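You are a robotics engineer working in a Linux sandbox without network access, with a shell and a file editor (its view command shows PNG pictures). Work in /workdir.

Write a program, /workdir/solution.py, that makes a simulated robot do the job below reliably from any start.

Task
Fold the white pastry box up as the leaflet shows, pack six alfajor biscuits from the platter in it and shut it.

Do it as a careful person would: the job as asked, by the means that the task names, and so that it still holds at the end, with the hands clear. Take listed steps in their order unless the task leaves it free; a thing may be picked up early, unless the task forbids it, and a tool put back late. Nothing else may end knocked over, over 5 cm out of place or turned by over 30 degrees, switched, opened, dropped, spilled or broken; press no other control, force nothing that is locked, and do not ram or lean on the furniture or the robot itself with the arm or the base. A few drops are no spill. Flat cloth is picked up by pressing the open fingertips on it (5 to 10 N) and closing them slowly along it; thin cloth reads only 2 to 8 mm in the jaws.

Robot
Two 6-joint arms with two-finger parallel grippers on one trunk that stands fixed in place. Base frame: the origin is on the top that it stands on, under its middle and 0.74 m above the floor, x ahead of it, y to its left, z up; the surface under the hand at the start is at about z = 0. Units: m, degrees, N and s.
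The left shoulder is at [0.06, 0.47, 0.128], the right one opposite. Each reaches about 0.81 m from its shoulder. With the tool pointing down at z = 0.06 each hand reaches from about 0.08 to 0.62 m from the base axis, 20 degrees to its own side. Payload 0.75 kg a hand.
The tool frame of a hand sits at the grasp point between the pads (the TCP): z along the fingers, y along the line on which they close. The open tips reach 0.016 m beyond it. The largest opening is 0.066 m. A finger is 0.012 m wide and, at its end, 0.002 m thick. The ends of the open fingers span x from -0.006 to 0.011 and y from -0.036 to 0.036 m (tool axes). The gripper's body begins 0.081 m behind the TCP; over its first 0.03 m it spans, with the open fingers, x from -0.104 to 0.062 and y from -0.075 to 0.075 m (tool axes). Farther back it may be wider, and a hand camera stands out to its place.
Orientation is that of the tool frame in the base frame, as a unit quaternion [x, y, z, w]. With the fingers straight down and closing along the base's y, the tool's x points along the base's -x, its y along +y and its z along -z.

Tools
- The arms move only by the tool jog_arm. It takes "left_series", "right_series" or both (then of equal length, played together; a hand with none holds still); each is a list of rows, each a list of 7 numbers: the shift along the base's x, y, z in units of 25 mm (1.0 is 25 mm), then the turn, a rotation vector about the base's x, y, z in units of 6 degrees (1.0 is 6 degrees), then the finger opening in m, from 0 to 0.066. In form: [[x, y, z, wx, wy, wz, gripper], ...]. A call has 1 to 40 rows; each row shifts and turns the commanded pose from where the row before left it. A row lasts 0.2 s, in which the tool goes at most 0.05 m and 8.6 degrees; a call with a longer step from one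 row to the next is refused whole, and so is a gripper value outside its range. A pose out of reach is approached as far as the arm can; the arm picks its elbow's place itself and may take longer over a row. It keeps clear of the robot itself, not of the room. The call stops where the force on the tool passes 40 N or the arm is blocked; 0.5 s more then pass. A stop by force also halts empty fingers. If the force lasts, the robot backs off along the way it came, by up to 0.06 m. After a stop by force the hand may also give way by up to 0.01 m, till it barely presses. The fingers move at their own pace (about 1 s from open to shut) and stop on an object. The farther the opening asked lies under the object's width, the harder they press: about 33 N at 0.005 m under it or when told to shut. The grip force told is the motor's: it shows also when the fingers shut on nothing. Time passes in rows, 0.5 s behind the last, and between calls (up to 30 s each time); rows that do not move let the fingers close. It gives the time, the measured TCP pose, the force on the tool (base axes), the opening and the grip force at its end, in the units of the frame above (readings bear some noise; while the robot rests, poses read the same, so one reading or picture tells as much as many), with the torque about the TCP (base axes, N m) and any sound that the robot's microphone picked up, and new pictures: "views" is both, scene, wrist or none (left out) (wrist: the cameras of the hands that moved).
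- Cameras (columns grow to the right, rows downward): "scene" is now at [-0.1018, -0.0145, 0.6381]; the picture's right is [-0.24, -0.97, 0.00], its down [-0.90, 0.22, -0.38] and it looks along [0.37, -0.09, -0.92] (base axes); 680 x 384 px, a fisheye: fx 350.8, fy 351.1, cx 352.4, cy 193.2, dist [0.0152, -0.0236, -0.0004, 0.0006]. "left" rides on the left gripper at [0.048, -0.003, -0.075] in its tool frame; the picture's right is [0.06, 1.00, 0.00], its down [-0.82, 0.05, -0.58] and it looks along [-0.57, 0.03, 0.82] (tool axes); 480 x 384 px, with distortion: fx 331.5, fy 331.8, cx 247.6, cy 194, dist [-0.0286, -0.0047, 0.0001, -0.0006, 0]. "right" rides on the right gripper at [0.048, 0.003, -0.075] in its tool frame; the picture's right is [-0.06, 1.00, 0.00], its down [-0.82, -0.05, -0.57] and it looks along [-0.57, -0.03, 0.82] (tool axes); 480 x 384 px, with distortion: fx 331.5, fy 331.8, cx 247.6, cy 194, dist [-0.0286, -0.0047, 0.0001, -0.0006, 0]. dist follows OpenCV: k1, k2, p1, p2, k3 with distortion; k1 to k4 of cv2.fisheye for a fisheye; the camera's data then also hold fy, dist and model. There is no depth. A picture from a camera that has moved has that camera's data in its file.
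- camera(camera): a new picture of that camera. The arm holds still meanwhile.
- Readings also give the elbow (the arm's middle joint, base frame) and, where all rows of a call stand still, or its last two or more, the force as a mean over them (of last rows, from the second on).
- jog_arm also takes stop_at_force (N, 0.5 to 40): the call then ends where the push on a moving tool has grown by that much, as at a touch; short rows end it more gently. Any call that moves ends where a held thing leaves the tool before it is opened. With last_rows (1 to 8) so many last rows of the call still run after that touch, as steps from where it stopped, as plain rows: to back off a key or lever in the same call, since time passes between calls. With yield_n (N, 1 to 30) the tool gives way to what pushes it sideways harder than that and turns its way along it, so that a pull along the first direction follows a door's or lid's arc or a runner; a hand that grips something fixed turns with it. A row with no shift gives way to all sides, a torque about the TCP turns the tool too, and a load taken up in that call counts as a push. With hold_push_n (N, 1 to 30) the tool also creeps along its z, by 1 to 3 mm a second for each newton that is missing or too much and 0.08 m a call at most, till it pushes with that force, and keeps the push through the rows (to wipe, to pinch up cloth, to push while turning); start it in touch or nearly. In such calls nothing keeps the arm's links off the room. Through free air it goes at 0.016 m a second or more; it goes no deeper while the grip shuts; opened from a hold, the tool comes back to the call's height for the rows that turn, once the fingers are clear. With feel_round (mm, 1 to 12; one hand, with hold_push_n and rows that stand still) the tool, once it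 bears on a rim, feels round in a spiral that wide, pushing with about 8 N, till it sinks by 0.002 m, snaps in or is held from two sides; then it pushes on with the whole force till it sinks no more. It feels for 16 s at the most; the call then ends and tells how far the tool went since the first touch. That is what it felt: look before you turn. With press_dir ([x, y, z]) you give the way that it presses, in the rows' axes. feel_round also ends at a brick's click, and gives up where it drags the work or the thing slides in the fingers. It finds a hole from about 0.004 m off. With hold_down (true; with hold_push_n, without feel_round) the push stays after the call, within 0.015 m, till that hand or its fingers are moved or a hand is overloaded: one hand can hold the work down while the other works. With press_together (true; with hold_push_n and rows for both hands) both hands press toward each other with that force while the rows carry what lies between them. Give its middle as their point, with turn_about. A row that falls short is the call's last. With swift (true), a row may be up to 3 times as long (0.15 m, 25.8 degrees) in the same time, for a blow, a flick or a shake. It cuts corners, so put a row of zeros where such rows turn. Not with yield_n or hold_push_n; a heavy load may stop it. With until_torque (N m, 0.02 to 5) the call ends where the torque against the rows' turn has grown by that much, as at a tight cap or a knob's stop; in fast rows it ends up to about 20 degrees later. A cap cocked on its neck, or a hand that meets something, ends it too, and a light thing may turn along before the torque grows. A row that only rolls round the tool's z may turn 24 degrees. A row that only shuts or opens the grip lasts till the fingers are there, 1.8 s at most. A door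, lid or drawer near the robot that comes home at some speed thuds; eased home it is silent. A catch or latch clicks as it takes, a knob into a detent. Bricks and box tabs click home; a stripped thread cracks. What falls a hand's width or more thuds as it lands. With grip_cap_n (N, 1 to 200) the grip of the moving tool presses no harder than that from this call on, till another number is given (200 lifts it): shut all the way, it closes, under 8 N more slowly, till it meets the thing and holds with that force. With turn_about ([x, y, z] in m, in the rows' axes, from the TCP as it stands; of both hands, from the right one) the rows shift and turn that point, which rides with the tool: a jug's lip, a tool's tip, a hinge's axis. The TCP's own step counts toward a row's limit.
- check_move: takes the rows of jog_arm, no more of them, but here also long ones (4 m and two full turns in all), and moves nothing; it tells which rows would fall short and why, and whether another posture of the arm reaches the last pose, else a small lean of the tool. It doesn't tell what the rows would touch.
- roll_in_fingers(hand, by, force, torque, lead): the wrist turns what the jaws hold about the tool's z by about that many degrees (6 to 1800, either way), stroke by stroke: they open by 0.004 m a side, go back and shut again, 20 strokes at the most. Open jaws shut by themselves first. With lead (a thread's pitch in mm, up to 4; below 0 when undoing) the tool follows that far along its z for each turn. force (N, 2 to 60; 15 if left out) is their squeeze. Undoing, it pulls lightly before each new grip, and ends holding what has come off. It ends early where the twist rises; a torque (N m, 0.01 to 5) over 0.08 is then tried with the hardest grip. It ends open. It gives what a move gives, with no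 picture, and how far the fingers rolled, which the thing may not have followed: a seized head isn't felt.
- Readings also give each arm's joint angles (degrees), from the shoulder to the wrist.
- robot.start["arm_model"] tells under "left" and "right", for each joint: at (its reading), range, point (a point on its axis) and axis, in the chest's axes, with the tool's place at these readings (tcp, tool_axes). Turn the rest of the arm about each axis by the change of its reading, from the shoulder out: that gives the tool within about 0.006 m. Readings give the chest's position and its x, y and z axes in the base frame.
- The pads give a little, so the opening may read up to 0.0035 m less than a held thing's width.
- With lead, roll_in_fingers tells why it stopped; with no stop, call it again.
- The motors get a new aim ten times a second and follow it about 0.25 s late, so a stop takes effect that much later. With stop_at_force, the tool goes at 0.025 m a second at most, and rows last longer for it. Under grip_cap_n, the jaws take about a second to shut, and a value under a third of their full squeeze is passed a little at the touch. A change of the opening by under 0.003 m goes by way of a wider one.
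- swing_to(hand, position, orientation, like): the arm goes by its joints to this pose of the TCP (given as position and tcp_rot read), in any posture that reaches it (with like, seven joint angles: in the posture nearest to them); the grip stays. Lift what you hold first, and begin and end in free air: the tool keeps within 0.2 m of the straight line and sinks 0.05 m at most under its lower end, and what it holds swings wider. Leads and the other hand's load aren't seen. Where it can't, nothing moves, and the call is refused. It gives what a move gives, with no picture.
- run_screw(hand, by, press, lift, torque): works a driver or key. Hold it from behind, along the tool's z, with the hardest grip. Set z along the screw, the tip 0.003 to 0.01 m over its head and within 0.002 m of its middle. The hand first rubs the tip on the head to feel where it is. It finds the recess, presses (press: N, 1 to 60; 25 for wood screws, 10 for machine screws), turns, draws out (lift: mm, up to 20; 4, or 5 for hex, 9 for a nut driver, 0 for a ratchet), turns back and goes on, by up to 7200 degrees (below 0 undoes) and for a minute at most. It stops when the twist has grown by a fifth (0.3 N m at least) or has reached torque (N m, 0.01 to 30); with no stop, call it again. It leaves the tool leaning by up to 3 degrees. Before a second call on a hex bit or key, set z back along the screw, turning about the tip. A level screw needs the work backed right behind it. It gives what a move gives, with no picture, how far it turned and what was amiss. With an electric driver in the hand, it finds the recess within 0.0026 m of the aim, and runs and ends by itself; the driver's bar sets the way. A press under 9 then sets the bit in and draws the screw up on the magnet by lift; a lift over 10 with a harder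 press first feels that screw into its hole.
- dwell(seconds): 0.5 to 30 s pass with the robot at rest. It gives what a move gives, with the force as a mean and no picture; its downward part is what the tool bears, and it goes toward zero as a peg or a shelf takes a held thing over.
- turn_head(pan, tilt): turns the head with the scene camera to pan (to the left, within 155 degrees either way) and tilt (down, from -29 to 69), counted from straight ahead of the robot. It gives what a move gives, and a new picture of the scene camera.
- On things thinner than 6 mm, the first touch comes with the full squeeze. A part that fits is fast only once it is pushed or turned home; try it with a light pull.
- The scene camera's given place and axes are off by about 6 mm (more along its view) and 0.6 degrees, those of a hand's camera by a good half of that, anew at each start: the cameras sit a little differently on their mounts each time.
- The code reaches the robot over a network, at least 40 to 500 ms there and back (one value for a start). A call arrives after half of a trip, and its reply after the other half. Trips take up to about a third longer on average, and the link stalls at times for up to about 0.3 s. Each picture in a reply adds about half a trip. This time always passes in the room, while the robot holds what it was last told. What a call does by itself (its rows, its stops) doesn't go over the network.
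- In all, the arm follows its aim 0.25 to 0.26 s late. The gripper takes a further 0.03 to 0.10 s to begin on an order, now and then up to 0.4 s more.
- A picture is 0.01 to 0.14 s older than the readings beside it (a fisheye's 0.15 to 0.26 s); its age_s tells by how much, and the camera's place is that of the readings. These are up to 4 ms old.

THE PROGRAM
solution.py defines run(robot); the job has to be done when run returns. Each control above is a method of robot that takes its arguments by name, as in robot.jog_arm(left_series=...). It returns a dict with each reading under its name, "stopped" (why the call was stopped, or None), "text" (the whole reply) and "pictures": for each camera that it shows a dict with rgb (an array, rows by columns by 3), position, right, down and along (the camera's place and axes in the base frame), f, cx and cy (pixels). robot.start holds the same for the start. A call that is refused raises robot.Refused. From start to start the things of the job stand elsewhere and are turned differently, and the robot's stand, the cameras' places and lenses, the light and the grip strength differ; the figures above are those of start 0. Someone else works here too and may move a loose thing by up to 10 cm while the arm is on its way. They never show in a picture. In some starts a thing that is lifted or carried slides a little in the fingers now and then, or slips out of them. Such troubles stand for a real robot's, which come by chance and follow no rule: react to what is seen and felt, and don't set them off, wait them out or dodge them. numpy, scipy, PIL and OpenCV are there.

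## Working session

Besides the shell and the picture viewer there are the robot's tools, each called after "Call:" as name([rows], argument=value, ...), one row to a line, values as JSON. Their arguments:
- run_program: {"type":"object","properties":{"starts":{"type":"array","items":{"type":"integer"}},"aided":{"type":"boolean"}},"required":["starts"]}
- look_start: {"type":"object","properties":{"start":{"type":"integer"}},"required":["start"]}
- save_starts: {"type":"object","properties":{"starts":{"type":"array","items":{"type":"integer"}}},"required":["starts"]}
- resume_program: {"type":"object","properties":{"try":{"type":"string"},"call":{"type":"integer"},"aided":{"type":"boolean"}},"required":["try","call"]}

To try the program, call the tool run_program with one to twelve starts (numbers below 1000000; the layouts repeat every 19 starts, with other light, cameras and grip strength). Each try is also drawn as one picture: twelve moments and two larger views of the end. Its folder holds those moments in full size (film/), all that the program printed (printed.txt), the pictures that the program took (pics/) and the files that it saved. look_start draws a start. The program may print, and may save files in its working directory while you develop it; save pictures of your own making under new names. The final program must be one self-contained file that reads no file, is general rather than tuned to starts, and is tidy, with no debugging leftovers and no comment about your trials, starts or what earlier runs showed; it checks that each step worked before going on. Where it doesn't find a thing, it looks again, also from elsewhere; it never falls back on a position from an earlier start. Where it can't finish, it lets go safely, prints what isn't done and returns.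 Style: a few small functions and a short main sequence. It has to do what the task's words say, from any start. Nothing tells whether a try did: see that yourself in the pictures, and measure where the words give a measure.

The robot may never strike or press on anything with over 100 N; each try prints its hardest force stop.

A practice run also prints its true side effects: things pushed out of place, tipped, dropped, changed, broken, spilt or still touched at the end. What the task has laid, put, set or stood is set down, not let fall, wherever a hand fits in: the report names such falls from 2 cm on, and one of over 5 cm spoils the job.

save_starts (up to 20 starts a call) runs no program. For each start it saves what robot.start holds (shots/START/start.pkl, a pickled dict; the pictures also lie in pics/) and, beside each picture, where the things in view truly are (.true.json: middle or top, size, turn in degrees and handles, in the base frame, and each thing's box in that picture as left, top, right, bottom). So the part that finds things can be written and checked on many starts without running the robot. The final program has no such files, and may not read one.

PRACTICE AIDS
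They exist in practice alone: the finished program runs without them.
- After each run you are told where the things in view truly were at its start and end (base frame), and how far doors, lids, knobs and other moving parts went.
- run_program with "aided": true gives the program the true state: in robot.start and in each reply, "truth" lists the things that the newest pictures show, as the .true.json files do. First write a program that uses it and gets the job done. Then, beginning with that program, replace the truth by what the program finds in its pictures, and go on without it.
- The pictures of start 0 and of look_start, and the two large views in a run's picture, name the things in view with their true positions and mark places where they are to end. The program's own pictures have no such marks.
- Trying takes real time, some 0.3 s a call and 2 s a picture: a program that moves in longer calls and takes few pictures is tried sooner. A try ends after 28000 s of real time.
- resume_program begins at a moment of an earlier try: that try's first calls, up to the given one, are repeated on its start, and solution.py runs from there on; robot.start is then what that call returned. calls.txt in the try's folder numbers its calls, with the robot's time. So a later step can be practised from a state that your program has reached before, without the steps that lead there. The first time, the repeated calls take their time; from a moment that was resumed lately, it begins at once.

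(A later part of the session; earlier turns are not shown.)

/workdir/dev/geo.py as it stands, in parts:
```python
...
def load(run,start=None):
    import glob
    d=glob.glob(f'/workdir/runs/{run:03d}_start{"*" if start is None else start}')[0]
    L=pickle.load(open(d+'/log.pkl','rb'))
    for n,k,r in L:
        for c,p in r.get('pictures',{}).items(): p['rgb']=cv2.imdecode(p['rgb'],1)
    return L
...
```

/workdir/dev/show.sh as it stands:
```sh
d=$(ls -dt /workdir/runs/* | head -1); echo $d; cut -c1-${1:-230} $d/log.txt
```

Call:
resume_program(try="021_start12", call=69, aided=true)

```text
start 12: the program ran to its end; ended at 324 s after 31 calls; force stops 1, the hardest at 40 N; side effects: wj box is still touched; wj box inner is still touched; picture: runs/022_start12/film.png
truly, at the start (base frame, m): white pastry box middle [0.25, -0.077, 0.002], turned 174.0 degrees; alfajor biscuit middle [0.224, 0.169, 0.017], turned 106.0 degrees; white pastry box inside top [0.25, -0.078, 0.003], turned 174.0 degrees; alfajor biscuit middle [0.141, 0.234, 0.017], turned -104.0 degrees; alfajor biscuit middle [0.149, 0.161, 0.017], turned -154.0 degrees; alfajor biscuit middle [0.298, 0.177, 0.017], turned 6.0 degrees; alfajor biscuit middle [0.291, 0.25, 0.017], turned 56.0 degrees; alfajor biscuit middle [0.216, 0.242, 0.017], turned 156.0 degrees; white pastry box left lid wing middle [0.334, -0.268, 0.002], turned to 0.0 degrees (shut 90.0, open 0.0); white pastry box lid flap middle [0.223, -0.336, 0.002], turned to 0.0 degrees (shut 90.0, open 0.0); white pastry box lid middle [0.232, -0.254, 0.002], turned to -0.0 degrees (shut 90.0, open 0.0); platter middle [0.22, 0.206, 0.006], turned 96.0 degrees; white pastry box left back ear middle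 [0.354, -0.179, 0.002], turned to 0.0 degrees (shut 90.0, open 0.0); white pastry box back wall middle [0.241, -0.168, 0.002], turned to -0.0 degrees (shut 90.0, open 0.0); white pastry box right lid wing middle [0.129, -0.246, 0.002], turned to 0.0 degrees (shut 90.0, open 0.0); white pastry box left side middle [0.364, -0.089, 0.002], turned to -0.0 degrees (shut 90.0, open 0.0)
truly, at the end (base frame, m): white pastry box middle [0.237, -0.098, 0.002], turned 178.0 degrees; alfajor biscuit middle [0.224, 0.169, 0.017], turned 106.0 degrees; white pastry box inside top [0.237, -0.1, 0.003], turned 178.0 degrees; alfajor biscuit middle [0.141, 0.234, 0.017], turned -104.0 degrees; alfajor biscuit middle [0.149, 0.161, 0.017], turned -154.0 degrees; alfajor biscuit middle [0.298, 0.177, 0.017], turned 6.0 degrees; alfajor biscuit middle [0.291, 0.25, 0.017], turned 56.0 degrees; alfajor biscuit middle [0.216, 0.242, 0.017], turned 156.0 degrees; white pastry box inner wall middle [0.243, 0.049, 0.011], turned to 5.6 degrees (shut 90.0, open 0.0); white pastry box wall top middle [0.242, 0.022, 0.003], turned to 10.6 degrees (shut 90.0, open 0.0); white pastry box back wall middle [0.234, -0.19, 0.002], turned to 0.0 degrees (shut 90.0, open 0.0); white pastry box front wall middle [0.241, -0.006, 0.002], turned to 0.9 degrees (shut 90.0, open 0.0); white pastry box right side middle [0.14, -0.094, 0.025], turned to 70.1 degrees (shut 90.0, open 0.0); white pastry box left side middle [0.335, -0.102, 0.025], turned to 70.2 degrees (shut 90.0, open 0.0); platter middle [0.22, 0.206, 0.006], turned 96.0 degrees; white pastry box lid middle [0.23, -0.276, 0.002], turned to -0.0 degrees (shut 90.0, open 0.0)
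truly, parts that move: white pastry box left lid wing turns from 90 (shut) to 0 (open) degrees: 0 at the start, 0 to 0.5 on the way, 0.4 at the end; white pastry box lid flap turns from 90 (shut) to 0 (open) degrees: 0 at the start, 0 to 0 on the way, 0 at the end; white pastry box lid turns from 90 (shut) to 0 (open) degrees: -0 at the start, -0 to -0 on the way, -0 at the end; white pastry box left back ear turns from 90 (shut) to 0 (open) degrees: 0 at the start, -2.4 to 168.6 on the way, 82.7 at the end; white pastry box back wall turns from 90 (shut) to 0 (open) degrees: -0 at the start, -9.4 to 0.2 on the way, 0 at the end; white pastry box right lid wing turns from 90 (shut) to 0 (open) degrees: 0 at the start, 0 to 0.3 on the way, 0.3 at the end; white pastry box left side turns from 90 (shut) to 0 (open) degrees: -0 at the start, -0 to 136.2 on the way, 70.2 at the end; white pastry box inner wall turns from 90 (shut) to 0 (open) degrees: -0 at the start, -0 to 17.2 on the way, 5.6 at the end
Traceback (most recent call last):
  File "solution.py", line 335, in run
    try: _run(w)
         ~~~~^^^
  File "solution.py", line 320, in run
    front(G); roll(G)
    ~~~~~^^^
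  File "solution.py", line 308, in front
    G.wall(F); G.up(F,120); G.away(F)
    ~~~~~~^^^
  File "solution.py", line 254, in wall
    s.go(a,to(h+o*112+2*u,n=2),to(h+o*96+2*u,f=-2*o,n=2),tag='under')
    ~~~~^^^^^^^^^^^^^^^^^^^^^^^^^^^^^^^^^^^^^^^^^^^^^^^^^^^^^^^^^^^^^
  File "solution.py", line 92, in go
    def go(s,a,*wps,v=25,w=5.5,free=False,**k): return s.play({a:a.line(*wps,v=v,w=w)},learn=(a,) if free else (),**k)
                                                       ~~~~~~^^^^^^^^^^^^^^^^^^^^^^^^^^^^^^^^^^^^^^^^^^^^^^^^^^^^^^^^^
  File "solution.py", line 90, in play
    if bad: raise RuntimeError(bad)
            ^^^^^^^^^^^^^^^^^^^^^^^
RuntimeError: stopped in row 4 (left hand): the force on the tool passed its limit at 40 N (the readings are from after the stop); the commanded pose is now the measured one
```

```bash
cd /workdir; bash dev/show.sh 140 | grep -v '|  *$'
```

```text
/workdir/runs/022_start12
4 t234  r [ 271 -111   10] e [-1.1 -1.7  0.5] F [0 2 4] g 30.1  | WT=1
6 t237 drag r [225 -95   3] e [ 5.3 -3.3  1.4] F [6 4 3] g 29.5  | B 239 -99 178
7 t240  r [225 -95  85] e [ 0.3  1.1 -1.2] F [ 0  0 -5] g 30.1  | B 237 -98 178
12 t258 nudge r [ 140 -120   40] e [-1.1  1.9  0.4] F [-1  1 -6] g 0.0  | RS=87
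13 t259 back r [ 120 -119   30] e [ 0.8 -0.1 -0.4] F [0 2 5] g 0.0  | RS=70
19 t284 nudge r [ 332 -126   39] e [-0.2 -0.2 -1.5] F [11  8 -2] g 0.0  | LS=89
20 t286 back r [ 352 -127   30] e [ 0.5 -0.5 -0.6] F [-8 -6  0] g 0.0  | LS=70
   B 237 -98 178.0 WT=0.8 LS=70.2 LFE=89 LBE=82.7 RS=70.1 RFE=87 RBE=12.7
24 t302  r [ 236 -110   10] e [-1.2  0.9 -0.5] F [1 0 5] g 9.9  | B 237 -97 178
28 t314 curl l [241  12  59] e [ -2.1   2.5 -10.8] F [-4 18  2] g 66.0  | FW=11 WT=26 IW=17
29 t316 rel l [241  27  59] e [ 0.  -1.1 -1.6] F [  5 -13   0] g 66.0  | FW=2 WT=9 IW=4
31 t324 under l [245  72   4] e [0. 0. 0.] F [1 0 0] g 0.3 stopped in row 4 (left hand): the force on the tool passed its limit at 40 N (the
```

```bash
cd /workdir; tail -7 runs/022_start12/log.txt | cut -c1-150; python3 - <<'EOF'
import sys; sys.path.insert(0,'dev')
from geo import *
L=load(22)
for n,k,r in L[-2:]:
    print(r['left_joint angles'],r['left_position'],r['left_wrist_force'],r['left_wrist_torque'])
print(np.round(L[-1][1]['left_series'],3))
EOF
```

```text
25 t304 hold r [ 236 -110    3] e [-2.2  1.5  2. ] F [ 2  5 21] g 9.9  | 
26 t309  l [242  47  14] e [-0.2  0.6  0.6] F [ 2 -3  4] g 66.0  | 
27 t312 push 14 l [242  40   7] e [-0.3 -0.7  1.2] F [-3 19 13] g 66.0  | 
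28 t314 curl l [241  12  59] e [ -2.1   2.5 -10.8] F [-4 18  2] g 66.0  | FW=11 WT=26 IW=17
29 t316 rel l [241  27  59] e [ 0.  -1.1 -1.6] F [  5 -13   0] g 66.0  | FW=2 WT=9 IW=4
30 t322  l [243  87   8] e [ 0.6 -0.5 -0.7] F [ 2 -2  4] g 0.0  | 
31 t324 under l [245  72   4] e [0. 0. 0.] F [1 0 0] g 0.3 stopped in row 4 (left hand): the force on the tool passed its limit at 40 N (the readings 
[54.5, 12.4, 0.0, 126.2, 58.8, 23.7, -91.2] [0.2425, 0.0953, 0.019] [1.9, -2.0, 3.8] [0.06, 0.11, -0.16]
[56.2, 14.5, 0.0, 123.3, 56.1, 23.0, -87.2] [0.2431, 0.0803, 0.0157] [0.8, 0.1, 0.0] [-0.04, 0.2, -0.09]
[[ 0.02  -0.321  0.08  -0.052 -0.093 -0.069  0.   ]
 [-0.006 -0.12  -0.1   -0.001 -0.    -0.001  0.   ]
 [-0.019 -0.335  0.014 -0.002 -0.01  -0.006  0.   ]
 [-0.02  -0.346  0.022 -0.018 -0.008 -0.005  0.   ]]
```

View /workdir/runs/022_start12/film.png

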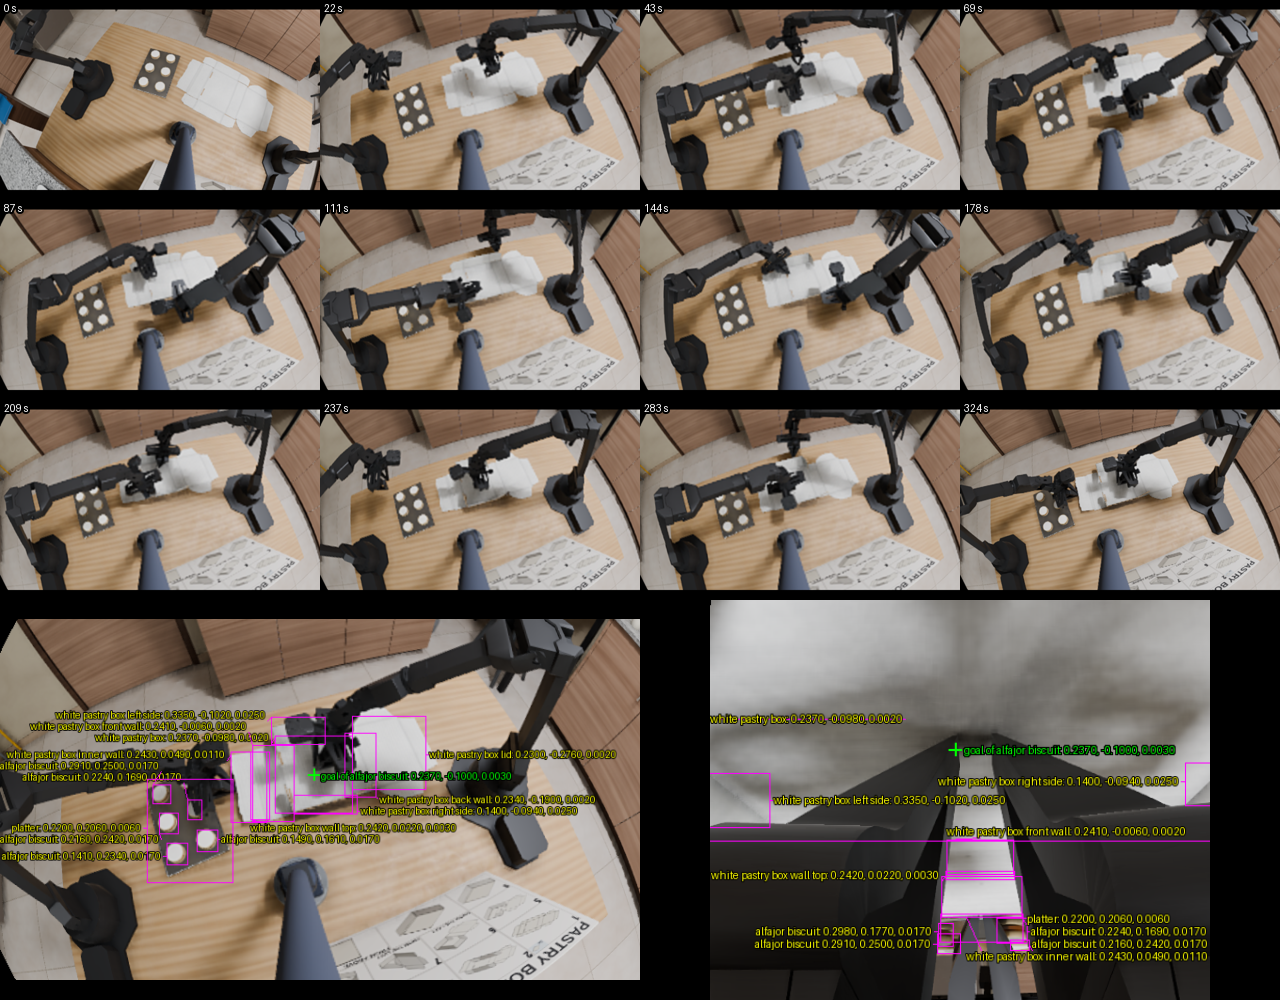

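```bash
cd /workdir; ls; ls dev; cat dev/core.py
```

```text
__pycache__
dev
pics
runs
shots
solution.py
start0
view
C6.pkl
X6.pkl
box.py
chk.py
core.py
core_old.py
dyn.py
dyn2.py
dyn3.py
e1.py
e2.py
e3.py
e4.py
e5.py
e6.py
e7.py
fake.py
fing.py
fit0.py
fit1.py
geo.py
kin.py
lib0.py
logwrap.py
mk.sh
ops.py
sheet.py
show.sh
stiff.py
import numpy as np, cv2, time
from scipy.spatial.transform import Rotation as Rot
import os
FAKE='FAKE' in os.environ
_TXT=[]
def say(*a): _TXT.append(' '.join(str(x) for x in a))
np.set_printoptions(suppress=True,linewidth=250,precision=1)
def unit(v):
    v=np.asarray(v,float); return v/np.linalg.norm(v)
def rx(a): c,s=np.cos(a),np.sin(a); return np.array([[1,0,0],[0,c,-s],[0,s,c]])
def ry(a): c,s=np.cos(a),np.sin(a); return np.array([[c,0,s],[0,1,0],[-s,0,c]])
def rz(a): c,s=np.cos(a),np.sin(a); return np.array([[c,-s,0],[s,c,0],[0,0,1]])
def frame(z,y):
    z=unit(z); y=np.asarray(y,float); y=unit(y-z*(y@z)); return np.column_stack([np.cross(y,z),y,z])
def rotvec(R): return Rot.from_matrix(R).as_rotvec()
def turn(v): return Rot.from_rotvec(v).as_matrix()
TOOL=np.array([[0,0,1.],[0,1,0],[-1,0,0]])
def chain(side,q):
    "mm"
    s=np.array([60,470.*side,128]); R0=rz(q[0]); R1=R0@ry(q[1]); R2=R1@ry(q[2]); R3=R2@rx(q[3]); R4=R3@ry(q[4]); R5=R4@rx(q[5])
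    e=s+R1@[59.55,0,300]; w=e+R2[:,0]*300
    return w+R5[:,0]*200,R5@TOOL,np.array([s,s,e,w,w,w]),np.array([R0[:,2],R0[:,1],R0[:,1],R2[:,0],R3[:,1],R4[:,0]])
def fk(side,q): return chain(side,q)[:2]
def jac(side,q):
    p,R,P,A=chain(side,q); return np.vstack([np.cross(A,p-P).T,A.T])
def ik(side,p,R,near):
    w=p-200*R[:,2]-[60,470*side,128]; q0=np.arctan2(w[1],w[0]); r=np.hypot(w[0],w[1]); d=np.hypot(r,w[2]); U=np.hypot(59.55,300)
    if d>U+300-4: raise ValueError(f'out of reach {p} {d}')
    q1=np.arctan2(r,w[2])-np.arccos((U*U+d*d-300**2)/(2*U*d))-np.arctan2(59.55,300)
    q2=np.pi/2-np.arccos((U*U+300**2-d*d)/(2*U*300))+np.arctan2(59.55,300)
    M=(rz(q0)@ry(q1+q2)).T@R@TOOL.T
    q=np.array([q0,q1,q2,np.arctan2(M[1,0],-M[2,0]),np.arccos(np.clip(M[0,0],-1,1)),np.arctan2(M[0,1],M[0,2])])
    return q
def sag(side,q):
    p,R,P,A=chain(side,q); t=np.zeros(6)
    for c,m,last in ((P[1]+(P[2]-P[1])*.65,.8,1),(P[2]+(P[3]-P[2])*.53,.65,2),(p+R@[-12,0,-125],.9,5)):
        t[:last+1]+=(A*np.cross(c-P,[0,0,-9.81e-3*m])).sum(1)[:last+1]
    return np.radians(t*[0,.148,.1,0,0,0]),np.radians([.15,.544,.327,.124,.207,.11]+abs(t)*[0,.076,.022,0,0,0])
TIP=np.array([4,0,16.])
GIVE=np.radians([.32,.21,.15,.42,.45,.8])
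def to(p=None,R=None,g=None,f=(0,0,0),n=1): return p,R,g,np.array(f,float),n
class Arm:
    def __init__(s,robot,name):
        s.name=name; s.side=1 if name=='left' else -1; s.off=np.zeros(6); s.g=66.
        s.read(robot.start); s.anchor(); s.cmd_pose=fk(s.side,s.qm-sag(s.side,s.qm)[0])
    def read(s,r):
        n=s.name; s.qm=ik(s.side,np.array(r[n+'_position'])*1000,Rot.from_quat(r[n+'_tcp_rot']).as_matrix(),None)
        s.force=np.array(r[n+'_wrist_force']); s.width=r[n+'_grip_width']*1000
    def anchor(s):
        s.q=s.qm+s.off; s.cmd_pose=fk(s.side,s.qm); s.h=np.zeros(6); s.load=np.zeros(6); s.bias=np.zeros(6); s.f=np.zeros(3)
    def pose(s,true=False):
        p,R=fk(s.side,s.qm+s.off if true else s.q); return p+R@TIP,R
    def aim(s,p,R,g,f):
        q=ik(s.side,p-R@TIP,R,s.q); dr,fr=sag(s.side,q); _,_,P,A=chain(s.side,q)
        load=GIVE*(np.cross(A,p-P)@f)/1000
        s.h=np.clip(s.h-8*(q+load-s.q-s.load),-fr,fr); s.load=load; s.q=q; s.g=g; s.f=f
        a,A=fk(s.side,q-s.off-s.h-dr+load); a=a-s.bias[:3]; A=turn(-s.bias[3:])@A
        row=np.r_[(a-s.cmd_pose[0])/25,np.degrees(rotvec(A@s.cmd_pose[1].T))/6,g/1000]; s.cmd_pose=a,A
        return row
    def line(s,*wps,v=25,w=5.5):
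        p0,R0=s.pose(); g0=s.g; f0=s.f; path=[]
        for p,R,g,f,n in wps:
            p,R,g=[b if a is None else a for a,b in zip((p,R,g),(p0,R0,g0))]; p=np.asarray(p,float); rv=rotvec(R@R0.T)
            n=int(np.ceil(max(n,np.linalg.norm(p-p0)/v,np.degrees(np.linalg.norm(rv))/w,np.linalg.norm(f-f0)/8)))
            path+=[(p0+(p-p0)*t,turn(rv*t)@R0,g0+(g-g0)*t,f0+(f-f0)*t) for t in np.arange(1,n+1)/n]; p0,R0,g0,f0=p,R,g,f
        return path
class Rig:
    def __init__(s,robot):
        s.robot=robot; s.L=Arm(robot,'left'); s.R=Arm(robot,'right'); s.last=robot.start
    def play(s,paths,learn=(),tag='',views=None,**k):
        n=max(len(p) for p in paths.values())
        if check(s,paths,bool(learn)).get('hands',(99,))[0]<5 and not FAKE: raise RuntimeError('hands collide')
        rows=np.array([[a.aim(*p[min(i,len(p)-1)]) for a,p in paths.items()] for i in range(n)])
        parts=np.ceil(np.maximum(np.linalg.norm(rows[...,:3],axis=2)/1.95,np.linalg.norm(rows[...,3:6],axis=2)/1.4).max(1)+1e-9).astype(int)
        rows[...,:6]/=parts[:,None,None]; rows=np.repeat(rows,parts,0)
        for i in range(0,len(rows),40):
            r=s.robot.jog_arm(**{a.name+'_series':rows[i:i+40,j].tolist() for j,a in enumerate(paths)},**k,**({'views':views} if views and i+40>=len(rows) else {}))
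            s.last=r; bad=r['stopped'] or [x for x in r if 'reach' in x]
            for a in (s.L,s.R): a.read(r)
            if bad:
                for a in (s.L,s.R): a.anchor()
                break
        for a in paths:
            p,R=a.pose(); t,T=a.pose(True)
            say(f"{len(_W.log)-1} t{r['time']:.0f} {tag} {a.name[0]}",p.round().astype(int),'e',t-p,'F',a.force.round().astype(int),'g',round(a.width,1),bad or '',*[v for k_,v in r.items() if 'sound' in k_ or 'hear' in k_])
            if a in learn and not bad:
                if np.linalg.norm(t-p)<9: a.bias+=.7*jac(a.side,a.q)@(a.qm+a.off-a.q)
                else: a.cmd_pose=a.cmd_pose[0]+t-T@TIP-p+R@TIP,T@R.T@a.cmd_pose[1]
        if hasattr(s,'box'): s.box.truth(r); _TXT[-1]+=s.box.news()
        if bad: raise RuntimeError(bad)
        return r
    def go(s,a,*wps,v=25,w=5.5,free=False,**k): return s.play({a:a.line(*wps,v=v,w=w)},learn=(a,) if free else (),**k)
```

```bash
cd /workdir; cat dev/box.py dev/ops.py dev/e7.py
```

```text
sn=lambda a:np.sin(np.radians(a)); cs=lambda a:np.cos(np.radians(a))
UP=np.array([0,0,1.])
# name: parent, hinge point, outward direction
PANELS={'front wall':(None,(0,-66.5),(0,-1)),'wall top':('front wall',(0,-116.5),(0,-1)),'inner wall':('wall top',(0,-123.4),(0,-1)),
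 'back wall':(None,(0,66.8),(0,1)),'lid':('back wall',(0,116.8),(0,1)),'lid flap':('lid',(0,239.3),(0,1))}
for _n,_s in (('left',-1),('right',1)):
    PANELS[_n+' side']=(None,(89*_s,0),(_s,0)); PANELS[_n+' front ear']=(_n+' side',(115*_s,-63.2),(0,-1)); PANELS[_n+' back ear']=(_n+' side',(115*_s,63.2),(0,1))
    PANELS[_n+' lid wing']=('lid',(85*_s,185),(_s,0))
class Box:
    def __init__(s): s.c=np.zeros(3); s.yaw=0.; s.ang=dict.fromkeys(PANELS,0.)
    @property
    def B(s): return rz(np.radians(s.yaw))
    def W(s,*p): return s.c+s.B@np.array(p,float).ravel()
    def tf(s,n):
        if n is None: return s.B,s.c
        par,h,o=PANELS[n]; R,t=s.tf(par); h=np.array([*h,1.5]); Q=turn(np.cross([*o,0],UP)*np.radians(s.ang[n]))
        return R@Q,t+R@(h-Q@h)
    def truth(s,r):
        T={x['name'][17:]:x for x in r.get('truth',[]) if x['name'].startswith('white pastry box')}
        for n,x in T.items():
            if 'now' in x: s.ang[n]=x['now']
        A=[];Bq=[]; b=Box(); b.ang=s.ang
        if '' in T: A.append([0,0]); Bq.append(T['']['centre'][:2]); s.tilt=T['']['tilt']
        for n,x in T.items():
            if n in PANELS and 'wing' not in n and 'ear' not in n:
                R,t=b.tf(n); A.append((R@[*PANELS[n][1],1.5]+t)[:2]); Bq.append(x['pivot'][:2])
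        if len(A)<2: return
        A=np.array(A)@[1,1j]; Bq=np.array(Bq)@[1000,1000j]; a=np.angle(((Bq-Bq.mean())*(A-A.mean()).conj()).sum())
        c=Bq.mean()-A.mean()*np.exp(1j*a); s.c=np.array([c.real,c.imag,0]); s.yaw=np.degrees(a)%360
    def __str__(s):
        ab=lambda n:''.join(w[0] for w in n.split()).upper()
        return f"   B {s.c[0]:.0f} {s.c[1]:.0f} {s.yaw:.1f} "+(f"tilt{s.tilt} " if getattr(s,"tilt",0) else "")+' '.join(f'{ab(n)}={a}' for n,a in s.ang.items() if abs(a)>.6)
    def news(s):
        now={'c':f'B {s.c[0]:.0f} {s.c[1]:.0f} {s.yaw:.0f}','t':f'tilt{getattr(s,"tilt",0)}',**{n:''.join(w[0] for w in n.split()).upper()+f'={a:.0f}' for n,a in s.ang.items()}}
        old=getattr(s,'_old',now); s._old=now
        return ' | '+' '.join(v for k,v in now.items() if v.replace('-0','0')!=old[k].replace('-0','0'))
FLIP=np.diag([-1,-1,1])
class Job(Rig):
    def ori(s,d,tilt,y,lump):
        "tool leaning by tilt, pointing along d (box axes), closing along y, camera lump toward lump"
        T=frame(unit([*d,0])*sn(tilt)-UP*cs(tilt),[*y,0])
        return s.box.B@(T if T[:,0]@[*lump,0]<0 else T@FLIP)
    def way(s,a): return 1 if a is s.F else -1
    def other(s,a): return s.F if a is s.K else s.K
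    def swing(s,a,p0,p1,T,g):
        T0=a.pose()[1]; p0,p1=np.array(p0,float),np.array(p1,float); q0,q1=[ik(a.side,p-R@TIP,R,None) for p,R in ((p0,T0),(p1,T))]
        n=int(max(np.linalg.norm(p1-p0)/32,np.degrees(np.linalg.norm(rotvec(T@T0.T)))/7,np.degrees(abs(q1-q0).max())/7.5))+1
        return [to(p0+(p1-p0)*t,fk(a.side,q0+(q1-q0)*t)[1],g) for t in np.arange(1,n+1)/n]
    def over(s,a,p,T,g,z=85):
        "by way of height z to p"
        q=a.pose()[0]
        s.go(a,*([to(n=2)] if a.f.any() else []),to(q+[0,0,6],n=2),to([q[0],q[1],max(z,q[2])]),*s.swing(a,[q[0],q[1],max(z,q[2])],[p[0],p[1],max(z,p[2])],T,g),to(p,n=4),free=True,v=35,w=8)
    def hold(s,a,x,y,force=20,lean=25,g=40,z=3,aside=0):
        W=s.box.W; H=s.ori((-.4*aside,s.way(a)),lean,(0,1),(aside,0)) if aside else s.ori((0,s.way(a)),lean,(1,0),(0,s.way(a)))
        p=W(x,y,z); s.over(a,p+7*UP,H,g); s.go(a,to(p,n=2),to(f=(0,0,-force)),tag='hold')
    def up(s,a,z=85):
        p=a.pose()[0]; s.go(a,*([to(n=2)] if a.f.any() else []),to([p[0],p[1],max(z,p[2])]),free=True)
    def away(s,a):
        s.over(a,[280,240 if a is s.F else -370,150],s.ori((0,s.way(a)),0,(1,0),(0,s.way(a))),40,z=max(85,a.pose()[0][2]))
    def drag(s,a,c,yaw,at=(0,0),g=60,force=14):
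        X=s.box; s.hold(a,*at,force=force,lean=10,g=g); T=a.pose()[1]; Q=rz(np.radians(yaw))
        s.go(a,to(np.array([*c,0])+Q@[*at,3],Q@X.B.T@T,f=(0,0,-force)),v=12,w=4,tag='drag')
        X.c=np.array([*c,0.]); X.yaw=yaw; X.truth(s.last); s.up(a)
    def hinge(s,n,along=0):
        "point on the hinge of panel n, its outward and upward directions when unfolded"
        par,h,o=PANELS[n]; R,t=s.box.tf(par); o=np.array([*o,0.])
        return R@(np.array([*h,1.5])+along*abs(np.cross(o,UP)))+t,R@o,R[:,2]
    def peel(s,a,n,L,P,M,top,lump,along=0,tilt=12,brace=.5):
        h,o,u=s.hinge(n,along); d=-(s.box.B.T@o)[:2]; T=s.ori(d,tilt,d,lump); mid=T[:,1]*np.sign(-T[:,1]@o)*33; b=s.other(a); f0=b.f
        at=lambda r,z:h+o*r+u*(z-1.5)+mid
        s.over(a,at(L+7,7),T,66)
        s.go(a,to(at(L+5,0),f=-3*u,n=2),to(at(L,0),f=-3*u,n=2))
        s.play({a:a.line(to(f=-o*P-u*8,n=4)),b:b.line(to(f=f0+o*P*brace,n=4))},tag=f'push {P}')
        s.go(a,*[to(at(L*cs(b),L*sn(b)),f=-o*(P*cs(b)+M*sn(b))+u*(M*cs(b)-P*sn(b))) for b in np.linspace(0,top,5)[1:]],tag='peel'); s.box.ang[n]=s.box.ang[n] if not FAKE else 6
        s.play({a:a.line(to(n=4),to(at(L+10,L*sn(top)))),b:b.line(to(f=f0,n=4))},tag='rel')
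    def arc(s,n,T,along=0,pad=(5.75,2)):
        h,o,u=s.hinge(n,along)
        def at(b,r,F=0,gap=0,T=T):
            nrm=u*cs(b)-o*sn(b)
            return to(h+r*(o*cs(b)+u*sn(b))-nrm*(1.5+gap+abs(nrm@T[:,:2])@pad),T,0,f=F*nrm)
        return at
    def fold(s,a,n,L,T,top,F=4,along=0,back=45):
        h,o,u=s.hinge(n,along); at=s.arc(n,T,along)
        s.over(a,h+o*(L+10)+5*u,T,0)
        s.go(a,to(h+o*(L+6)-u,f=-2*u,n=2),to(h+o*(L-4)-u,f=-2*u-3*o,n=2),tag='under')
        s.go(a,*[at(b,L-min(12,2+b/3),F) for b in range(15,91,15)],tag='90')
        if top>90: s.go(a,*[at(b,L-12,F) for b in np.linspace(90,top,6)[1:]],tag=f'{top}')
        s.go(a,*[at(b,L-12,gap=3) for b in np.linspace(top,back,6)[1:]],tag='back')
        s.box.ang[n]=.547*top-4.4; s.box.truth(s.last)
    def ear(s,a,n,top=168):
        side=np.sign(PANELS[n][1][0]); w=s.way(a); b0=s.box.ang[n]
        def T(b):
            d=[-side*np.interp(b,[45,110],[21 if w>0 else 36,0]),27 if w>0 else -np.interp(b,[90,140],[15,3])]
            return s.ori(d,np.hypot(*d),(0,1),(side if w<0 else -1,0))
        at=lambda b,**k:s.arc(n,None,along=side*np.interp(b,[30,90],[-12,-8]))(b,49,**{'T':T(b),**k})
        s.over(a,at(b0,gap=8)[0]+s.box.B@[side*9,0,0],T(0),0)
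        s.go(a,*[at(b,F=2) for b in np.linspace(b0,60,5)],tag=n)
        s.go(a,*[at(b,F=2) for b in np.linspace(60,top,9)[1:]],tag=n)
        s.go(a,*[at(b,gap=3,T=T(180)) for b in np.linspace(top,70,6)[1:]],tag='back')
        s.box.ang[n]=.547*top-4.4; s.box.truth(s.last)
    def nudge(s,a,n):
        side=np.sign(PANELS[n][1][0]); T=s.ori((-side,.5*s.way(a)),25,(0,1),(side,0)); at=s.arc(n,T,along=-25*s.way(a))
        s.over(a,at(50,42,gap=11)[0],T,0)
        s.go(a,*[at(b,38,2) for b in (60,75,90)],tag='nudge'); s.go(a,*[at(b,38,gap=2) for b in (80,70,60)],tag='back')
    def curl(s,a,P,top):
        h,o,u=s.hinge('front wall'); T=s.ori((0,1),12,(0,1),(-1,0)); mid=T[:,1]*np.sign(-T[:,1]@o)*33; dr=lambda b:o*cs(b)+u*sn(b)
        def at(t,P,M):
            f=min(8,t); return to(h-1.5*u+mid+50*dr(f)+6.9*dr(f+t)+46.1*dr(f+2*t),f=-P*dr(f+2*t)+M*dr(f+2*t+90))
        p=at(0,0,0)[0]; s.over(a,p+7*o+7*u,T,66)
        s.go(a,to(p+5*o,f=-3*u,n=2),to(p,f=-3*u,n=2),at(0,P,-8)[:4]+(4,),tag=f'push {P}')
        s.go(a,*[at(t,P,4) for t in (4,8,13,18,23,top)],tag='curl')
        s.go(a,to(n=4),to(a.pose()[0]+15*o),tag='rel')
    def wall(s,a):
        h,o,u=s.hinge('front wall'); T=s.ori((0,1),35,(1,0),(0,1)); at=s.arc('front wall',T)
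        s.over(a,h+o*118+7*u,T,0)
        s.go(a,to(h+o*112+2*u,n=2),to(h+o*96+2*u,f=-2*o,n=2),tag='under')
        s.go(a,*[at(b,r,3) for b,r in ((10,94),(20,88),(30,80),(45,65))],tag='45')
        s.go(a,*[at(b,r,5) for b,r in ((60,50),(75,42),(90,42))],tag='90')
        s.go(a,*[at(b,r,gap=3) for b,r in ((75,42),(60,50),(45,65),(35,90),(30,110))],tag='back')
        s.box.ang['front wall']=45; s.box.truth(s.last)
    def roll(s):
        a=s.F; h,o,u=s.hinge('front wall',15); V=lambda v:-o*v[0]+u*v[1]; dr=lambda b:np.array([-cs(b),sn(b)])
        def at(b,T,g,tilt,F,r=34,wall=None):
            n=dr(b+T+90); y=dr(180-tilt); I=50*dr(b)+6.9*dr(b+T/2)+r*dr(b+T)-n*(1.5+2*max(0,n@y))
            if g is None: g=(I[0]+1.5)/cs(tilt)
            f=F*n if T<=90 else np.array([2,F*n[1]])
            return to(h+V(I-y*g/2),s.ori((0,1),tilt,(0,1),(1,0)),g,f=V(f))
        b0=s.box.ang['front wall']; T=at(0,0,0,20,0)[1]
        s.over(a,at(b0-8,0,0,20,0,r=56)[0],T,0,z=120)
        s.box.truth(s.robot.camera(camera=a.name))
        s.go(a,*[at(b,0,0,20,3) for b in np.linspace(b0-6,90,7)],tag='wall')
        s.go(a,at(90,0,52,25,3)[:4]+(5,),tag='open')
        for T in (30,60,90): s.go(a,*[at(90,t,52,25,7) for t in (T-20,T-10,T)],tag=f'T{T}')
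        for T,tilt in ((105,22),(120,18),(135,14),(150,8),(165,2),(180,-3)): s.go(a,at(90,T,None,tilt,8)[:4]+(2,),tag=f'T{T}')
        s.go(a,to(g=3,f=-o*4,n=3),tag='pinch',views='both')
        s.go(a,to(g=30,n=4),tag='open'); s.up(a)
    def look(s):
        s.box.truth(s.robot.camera(camera='scene')); say(s.box)
def setup(robot):
    G=Job(robot); L,R=G.L,G.R; X=G.box=Box(); G.F,G.K=L,R
    R.off=np.radians([-0.67,-0.25,0.56,0.89,0.02,2.36]); L.off=np.radians([0.24,-0.19,-0.36,-1.17,0.41,-1.66])
    for a in (L,R): a.q=a.qm+a.off
    X.truth(robot.start); X.truth(robot.turn_head(pan=-20,tilt=66))
    return G,X,X.W,L,R
def sides(G,top):
    F,K,X=G.F,G.K,G.box
    for s,n in ((-1,'left side'),(1,'right side')):
        G.hold(F,-48*s,-15,g=36)
        for P in (18,20,22):
            G.peel(K,n,50.4,P,4,26,(0,-1),along=5)
            if X.ang[n]>4 or FAKE: break
        else: raise RuntimeError('no lift')
        G.fold(K,n,50.4,G.ori((-s,0),20,(1,0),(0,-1)),top,along=35)
        G.away(K)
    G.away(F); G.look()
def ears(G):
    for a,w in ((G.K,'back'),(G.F,'front')):
        b=G.other(a)
        for s,n in ((-1,'left'),(1,'right')):
            G.hold(b,-50*s,-40 if b is G.F else 22,force=16,g=0,aside=-s,lean=33 if b is G.F else 17)
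            G.ear(a,f'{n} {w} ear'); G.away(a)
        G.away(b); G.look()
def front(G):
    F,K,X=G.F,G.K,G.box
    G.hold(K,0,12,lean=25,g=10)
    for P in (14,17):
        G.curl(F,P,28)
        if X.ang['inner wall']>3 or FAKE: break
    else: raise RuntimeError('no lift')
    G.wall(F); G.up(F,120); G.away(F)
    G.drag(K,(238,-75),180,g=40); G.away(K); G.look()
def roll(G):
    F,K,X=G.F,G.K,G.box
    G.hold(K,-48,5,lean=25,g=0,aside=-1)
    G.roll(); G.away(F); G.away(K); G.look()
def run(robot):
    G,X,W,F,K=setup(robot)
    X.ang.update({'left side':55,'right side':62,'left front ear':89,'left back ear':83,'right front ear':87,'right back ear':13})
    G.away(F); G.away(K); G.drag(K,(225,-95),180,g=30); G.away(K)
    G.hold(F,-20,-15,force=12,g=0,aside=-1,lean=17); G.nudge(K,'right side'); G.away(K); G.away(F)
    G.hold(F,20,-15,force=12,g=0,aside=1,lean=17); G.nudge(K,'left side'); G.away(K); G.away(F); G.look()
    front(G); roll(G)
```

```bash
cd /workdir; cat dev/chk.py dev/fake.py dev/logwrap.py dev/mk.sh dev/show.sh dev/geo.py
```

```text
# development only: clearance checks of planned paths
from scipy.spatial import cKDTree
def _bx(x,y,z,st=12):
    g=[np.linspace(a,b,max(2,int(abs(b-a)/st)+2)) for a,b in (x,y,z)]; P=np.stack(np.meshgrid(*g,indexing='ij'),-1).reshape(-1,3)
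    return P[(np.isin(P[:,0],x))|(np.isin(P[:,1],y))|(np.isin(P[:,2],z))]
_BODY=np.vstack([_bx((-28,35),(-75,75),(-81,-111)),_bx((-30,30),(-36,36),(-111,-225)),_bx((-104,-28),(-22,22),(-81,-135)),_bx((38,62),(-10,10),(-66,-88))])
def _fing(g):
    o=[]
    for z in np.linspace(16,-80,25):
        f=lambda *v:np.interp(-z,[-16,40,80],v)
        o+=[(x,s*(g/2+y),z) for s in(-1,1) for x in (f(-1.5,-12,-23),f(10,21,33)) for y in (f(0,4.5,9),f(2,18,30))]
    return np.array(o)
def _cloud(a,q,g):
    p,R,P,A=chain(a.side,q); t=np.linspace(0,1,16)[:,None]; d=unit(P[3]-P[2]); u=unit(np.cross(d,[0,0,1])); v=np.cross(d,u)
    arm=np.vstack([P[2]+(P[3]-P[2])*t+30*w for w in (u,-u,v,-v)])
    return np.vstack([_BODY@R.T+p,arm]),_fing(g)@R.T+p
_RECT={None:(-89,89,-66,66),'front wall':(-90,90,-116,-66),'inner wall':(-86,86,-172,-123),'back wall':(-89,89,67,117),'lid':(-85,85,117,239),'lid flap':(-80,80,239,281)}
for _n,_s in (('left',-1),('right',1)):
    _o=lambda a,b:tuple(sorted((a*_s,b*_s)))
    _RECT.update({_n+' side':(*_o(89,139),-63,63),_n+' front ear':(*_o(92,137),-121,-63),_n+' back ear':(*_o(92,137),63,122),_n+' lid wing':(*_o(85,127),140,225)})
_LIM=np.radians([[-175,175],[-104,70],[-88,88],[-175,175],[-105,126],[-175,175]])
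def check(G,paths,free=False):
    n=max(map(len,paths.values())); worst={}
    def note(k,v,lim,i):
        if v<lim and v<worst.get(k,(1e9,))[0]: worst[k]=(v,i)
    last={a:a.q for a in (G.L,G.R)}
    for i in range(n):
        C=[]
        for a in (G.L,G.R):
            if a in paths: p,R,g,_=paths[a][min(i,len(paths[a])-1)]; q=ik(a.side,p-R@TIP,R,None)
            else: q,g=a.q,a.g
            b,f=_cloud(a,q,g); C.append(np.vstack([b,f])); k=a.name[0]
            if a not in paths: continue
            note(k+' jump',-np.degrees(abs(q-last[a]).max()),-20,i); last[a]=q
            note(k+' reach',606-np.linalg.norm(chain(a.side,q)[2][3]-[60,470*a.side,128]),25,i); note(k+' q5',np.degrees(q[4]),18,i)
            m=np.degrees(np.minimum(q-_LIM[:,0],_LIM[:,1]-q)); note(k+f' lim{m.argmin()+1}',m.min(),4,i)
            note(k+' table',b[:,2].min(),20,i)
            note(k+' pole',(np.hypot(b[:,0]+.16*b[:,2],b[:,1])-28).min(),15,i)
            if hasattr(G,'box'):
                for nm,(x0,x1,y0,y1) in _RECT.items():
                    R,t=G.box.tf(nm); l=(b-t)@R; d=np.linalg.norm(l-np.clip(l,[x0,y0,0],[x1,y1,3]),axis=1).min(); note(f'{k} {nm}',d,10,i)
                    if free and i>2 and R[2,2]<.99:
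                        l=(f-t)@R; note(f'{k} finger {nm}',np.linalg.norm(l-np.clip(l,[x0,y0,0],[x1,y1,3]),axis=1).min(),4,i)
        note('hands',cKDTree(C[0]).query(C[1])[0].min(),20,i)
    if worst: say('   !!',', '.join(f'{k} {v:.0f}@{i}/{n}' for k,(v,i) in worst.items()))
    return worst
"offline stand-in for the robot: follows commands; used to check clearances of a plan"
import sys,os,pickle,importlib.util,numpy as np
os.environ['FAKE']='1'
spec=importlib.util.spec_from_file_location('sol','/workdir/solution.py'); S=importlib.util.module_from_spec(spec); spec.loader.exec_module(S)
class Fake:
    Refused=RuntimeError
    def __init__(s,start):
        s.start=start; s.r={k:v for k,v in start.items() if k!='pictures'}; s.first=True
        s.cmd={n:(np.array(start[n+'_position'])*1000,S.Rot.from_quat(start[n+'_tcp_rot']).as_matrix()) for n in ('left','right')}
    def jog_arm(s,**k):
        r=s.r=dict(s.r); r['truth']=[]; r['stopped']=None
        for n,sd in (('left',1),('right',-1)):
            if n+'_series' in k:
                p,R=s.cmd[n]
                for w in k[n+'_series']: p=p+25*np.array(w[:3]); R=S.turn(np.radians(w[3:6])*6)@R
                s.cmd[n]=p,R; q=S.ik(sd,p,R,None); p,R=S.fk(sd,q+S.sag(sd,q)[0]); N=len(k[n+'_series'])
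                r[n+'_position']=p/1000; r[n+'_tcp_rot']=S.Rot.from_matrix(R).as_quat(); r[n+'_grip_width']=w[6]
        r['time']+=.2*N+.7; return r
    def turn_head(s,**k): return {**s.r,'truth':s.truth}
    def __getattr__(s,n): return lambda **k:{**s.r,'truth':[]}
import geo
st=int(sys.argv[1]) if len(sys.argv)>1 else 12
f=Fake(pickle.load(open(f'/workdir/shots/{st}/start.pkl','rb'))); f.truth=list(geo.truth(st).values())
os.chdir('/tmp'); S.run(f)
L=S._TXT
for i,l in enumerate(L):
    if '!!' in l: print(l,'  <<',L[i+1][:40] if i+1<len(L) else '')
print(L[-1][:200],'time',f.r['time'])

class _Log:
    def __init__(s,robot):
        s._r=robot; s.start=robot.start; s.Refused=robot.Refused; s.log=[('start',{},robot.start)]
    def __getattr__(s,name):
        f=getattr(s._r,name)
        def g(**k):
            r=f(**k); s.log.append((name,k,r)); return r
        return g
_run=run
def run(robot):
    import pickle, traceback
    w=_Log(robot)
    globals()['_W']=w
    try: _run(w)
    except Exception: traceback.print_exc(file=__import__('sys').stdout)
    finally:
        def slim(r):
            r=dict(r)
            if 'pictures' in r: r['pictures']={c:{**p,'rgb':cv2.imencode('.png',np.ascontiguousarray(p['rgb']))[1]} for c,p in r['pictures'].items()}
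            return r
        pickle.dump([(n,k,slim(r)) for n,k,r in w.log],open('log.pkl','wb'))
        if '_TXT' in globals(): open('log.txt','w').write('\n'.join(_TXT)+'\n')
cd /workdir; cat dev/core.py dev/box.py dev/chk.py "$@" dev/logwrap.py > solution.py; python3 -m py_compile solution.py
d=$(ls -dt /workdir/runs/* | head -1); echo $d; cut -c1-${1:-230} $d/log.txt
import numpy as np, cv2, pickle, json
def project(cam,P):
    P=np.asarray(P,float); d=P-np.asarray(cam['position'])
    x,y,z=d@np.asarray(cam['right']),d@np.asarray(cam['down']),d@np.asarray(cam['along'])
    k=cam['dist']
    if cam['model']=='fisheye':
        r=np.hypot(x,y)+1e-12; t=np.arctan2(r,z); s=t*(1+k[0]*t**2+k[1]*t**4+k[2]*t**6+k[3]*t**8)/r
        a,b=x*s,y*s
    else:
        x=x/z;y=y/z; r2=x*x+y*y; s=1+k[0]*r2+k[1]*r2**2+k[4]*r2**3
        a=x*s+2*k[2]*x*y+k[3]*(r2+2*x*x); b=y*s+k[2]*(r2+2*y*y)+2*k[3]*x*y
    return np.stack([cam['f']*a+cam['cx'],cam['fy']*b+cam['cy']],-1)
def truth(s):
    T={}
    for c in ('scene','left','right'):
        for x in json.load(open(f'shots/{s}/pics/000_{c}.true.json'))['things']: T[x['name']]=x
    return T
def load(run,start=None):
    import glob
    d=glob.glob(f'/workdir/runs/{run:03d}_start{"*" if start is None else start}')[0]
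    L=pickle.load(open(d+'/log.pkl','rb'))
    for n,k,r in L:
        for c,p in r.get('pictures',{}).items(): p['rgb']=cv2.imdecode(p['rgb'],1)
    return L
def sheet(ims,cols,path='view/a.png',scale=1,rgb=True):
    ims=[cv2.resize(i,None,fx=scale,fy=scale,interpolation=cv2.INTER_AREA if scale<1 else cv2.INTER_CUBIC) for i in ims]
    h=max(i.shape[0] for i in ims); w=max(i.shape[1] for i in ims)
    ims=[cv2.copyMakeBorder(i,0,h-i.shape[0],0,w-i.shape[1],cv2.BORDER_CONSTANT) for i in ims]
    while len(ims)%cols: ims.append(ims[0]*0)
    o=np.vstack([np.hstack(ims[i:i+cols]) for i in range(0,len(ims),cols)])
    cv2.imwrite(path,o[...,::-1] if rgb else o)
```

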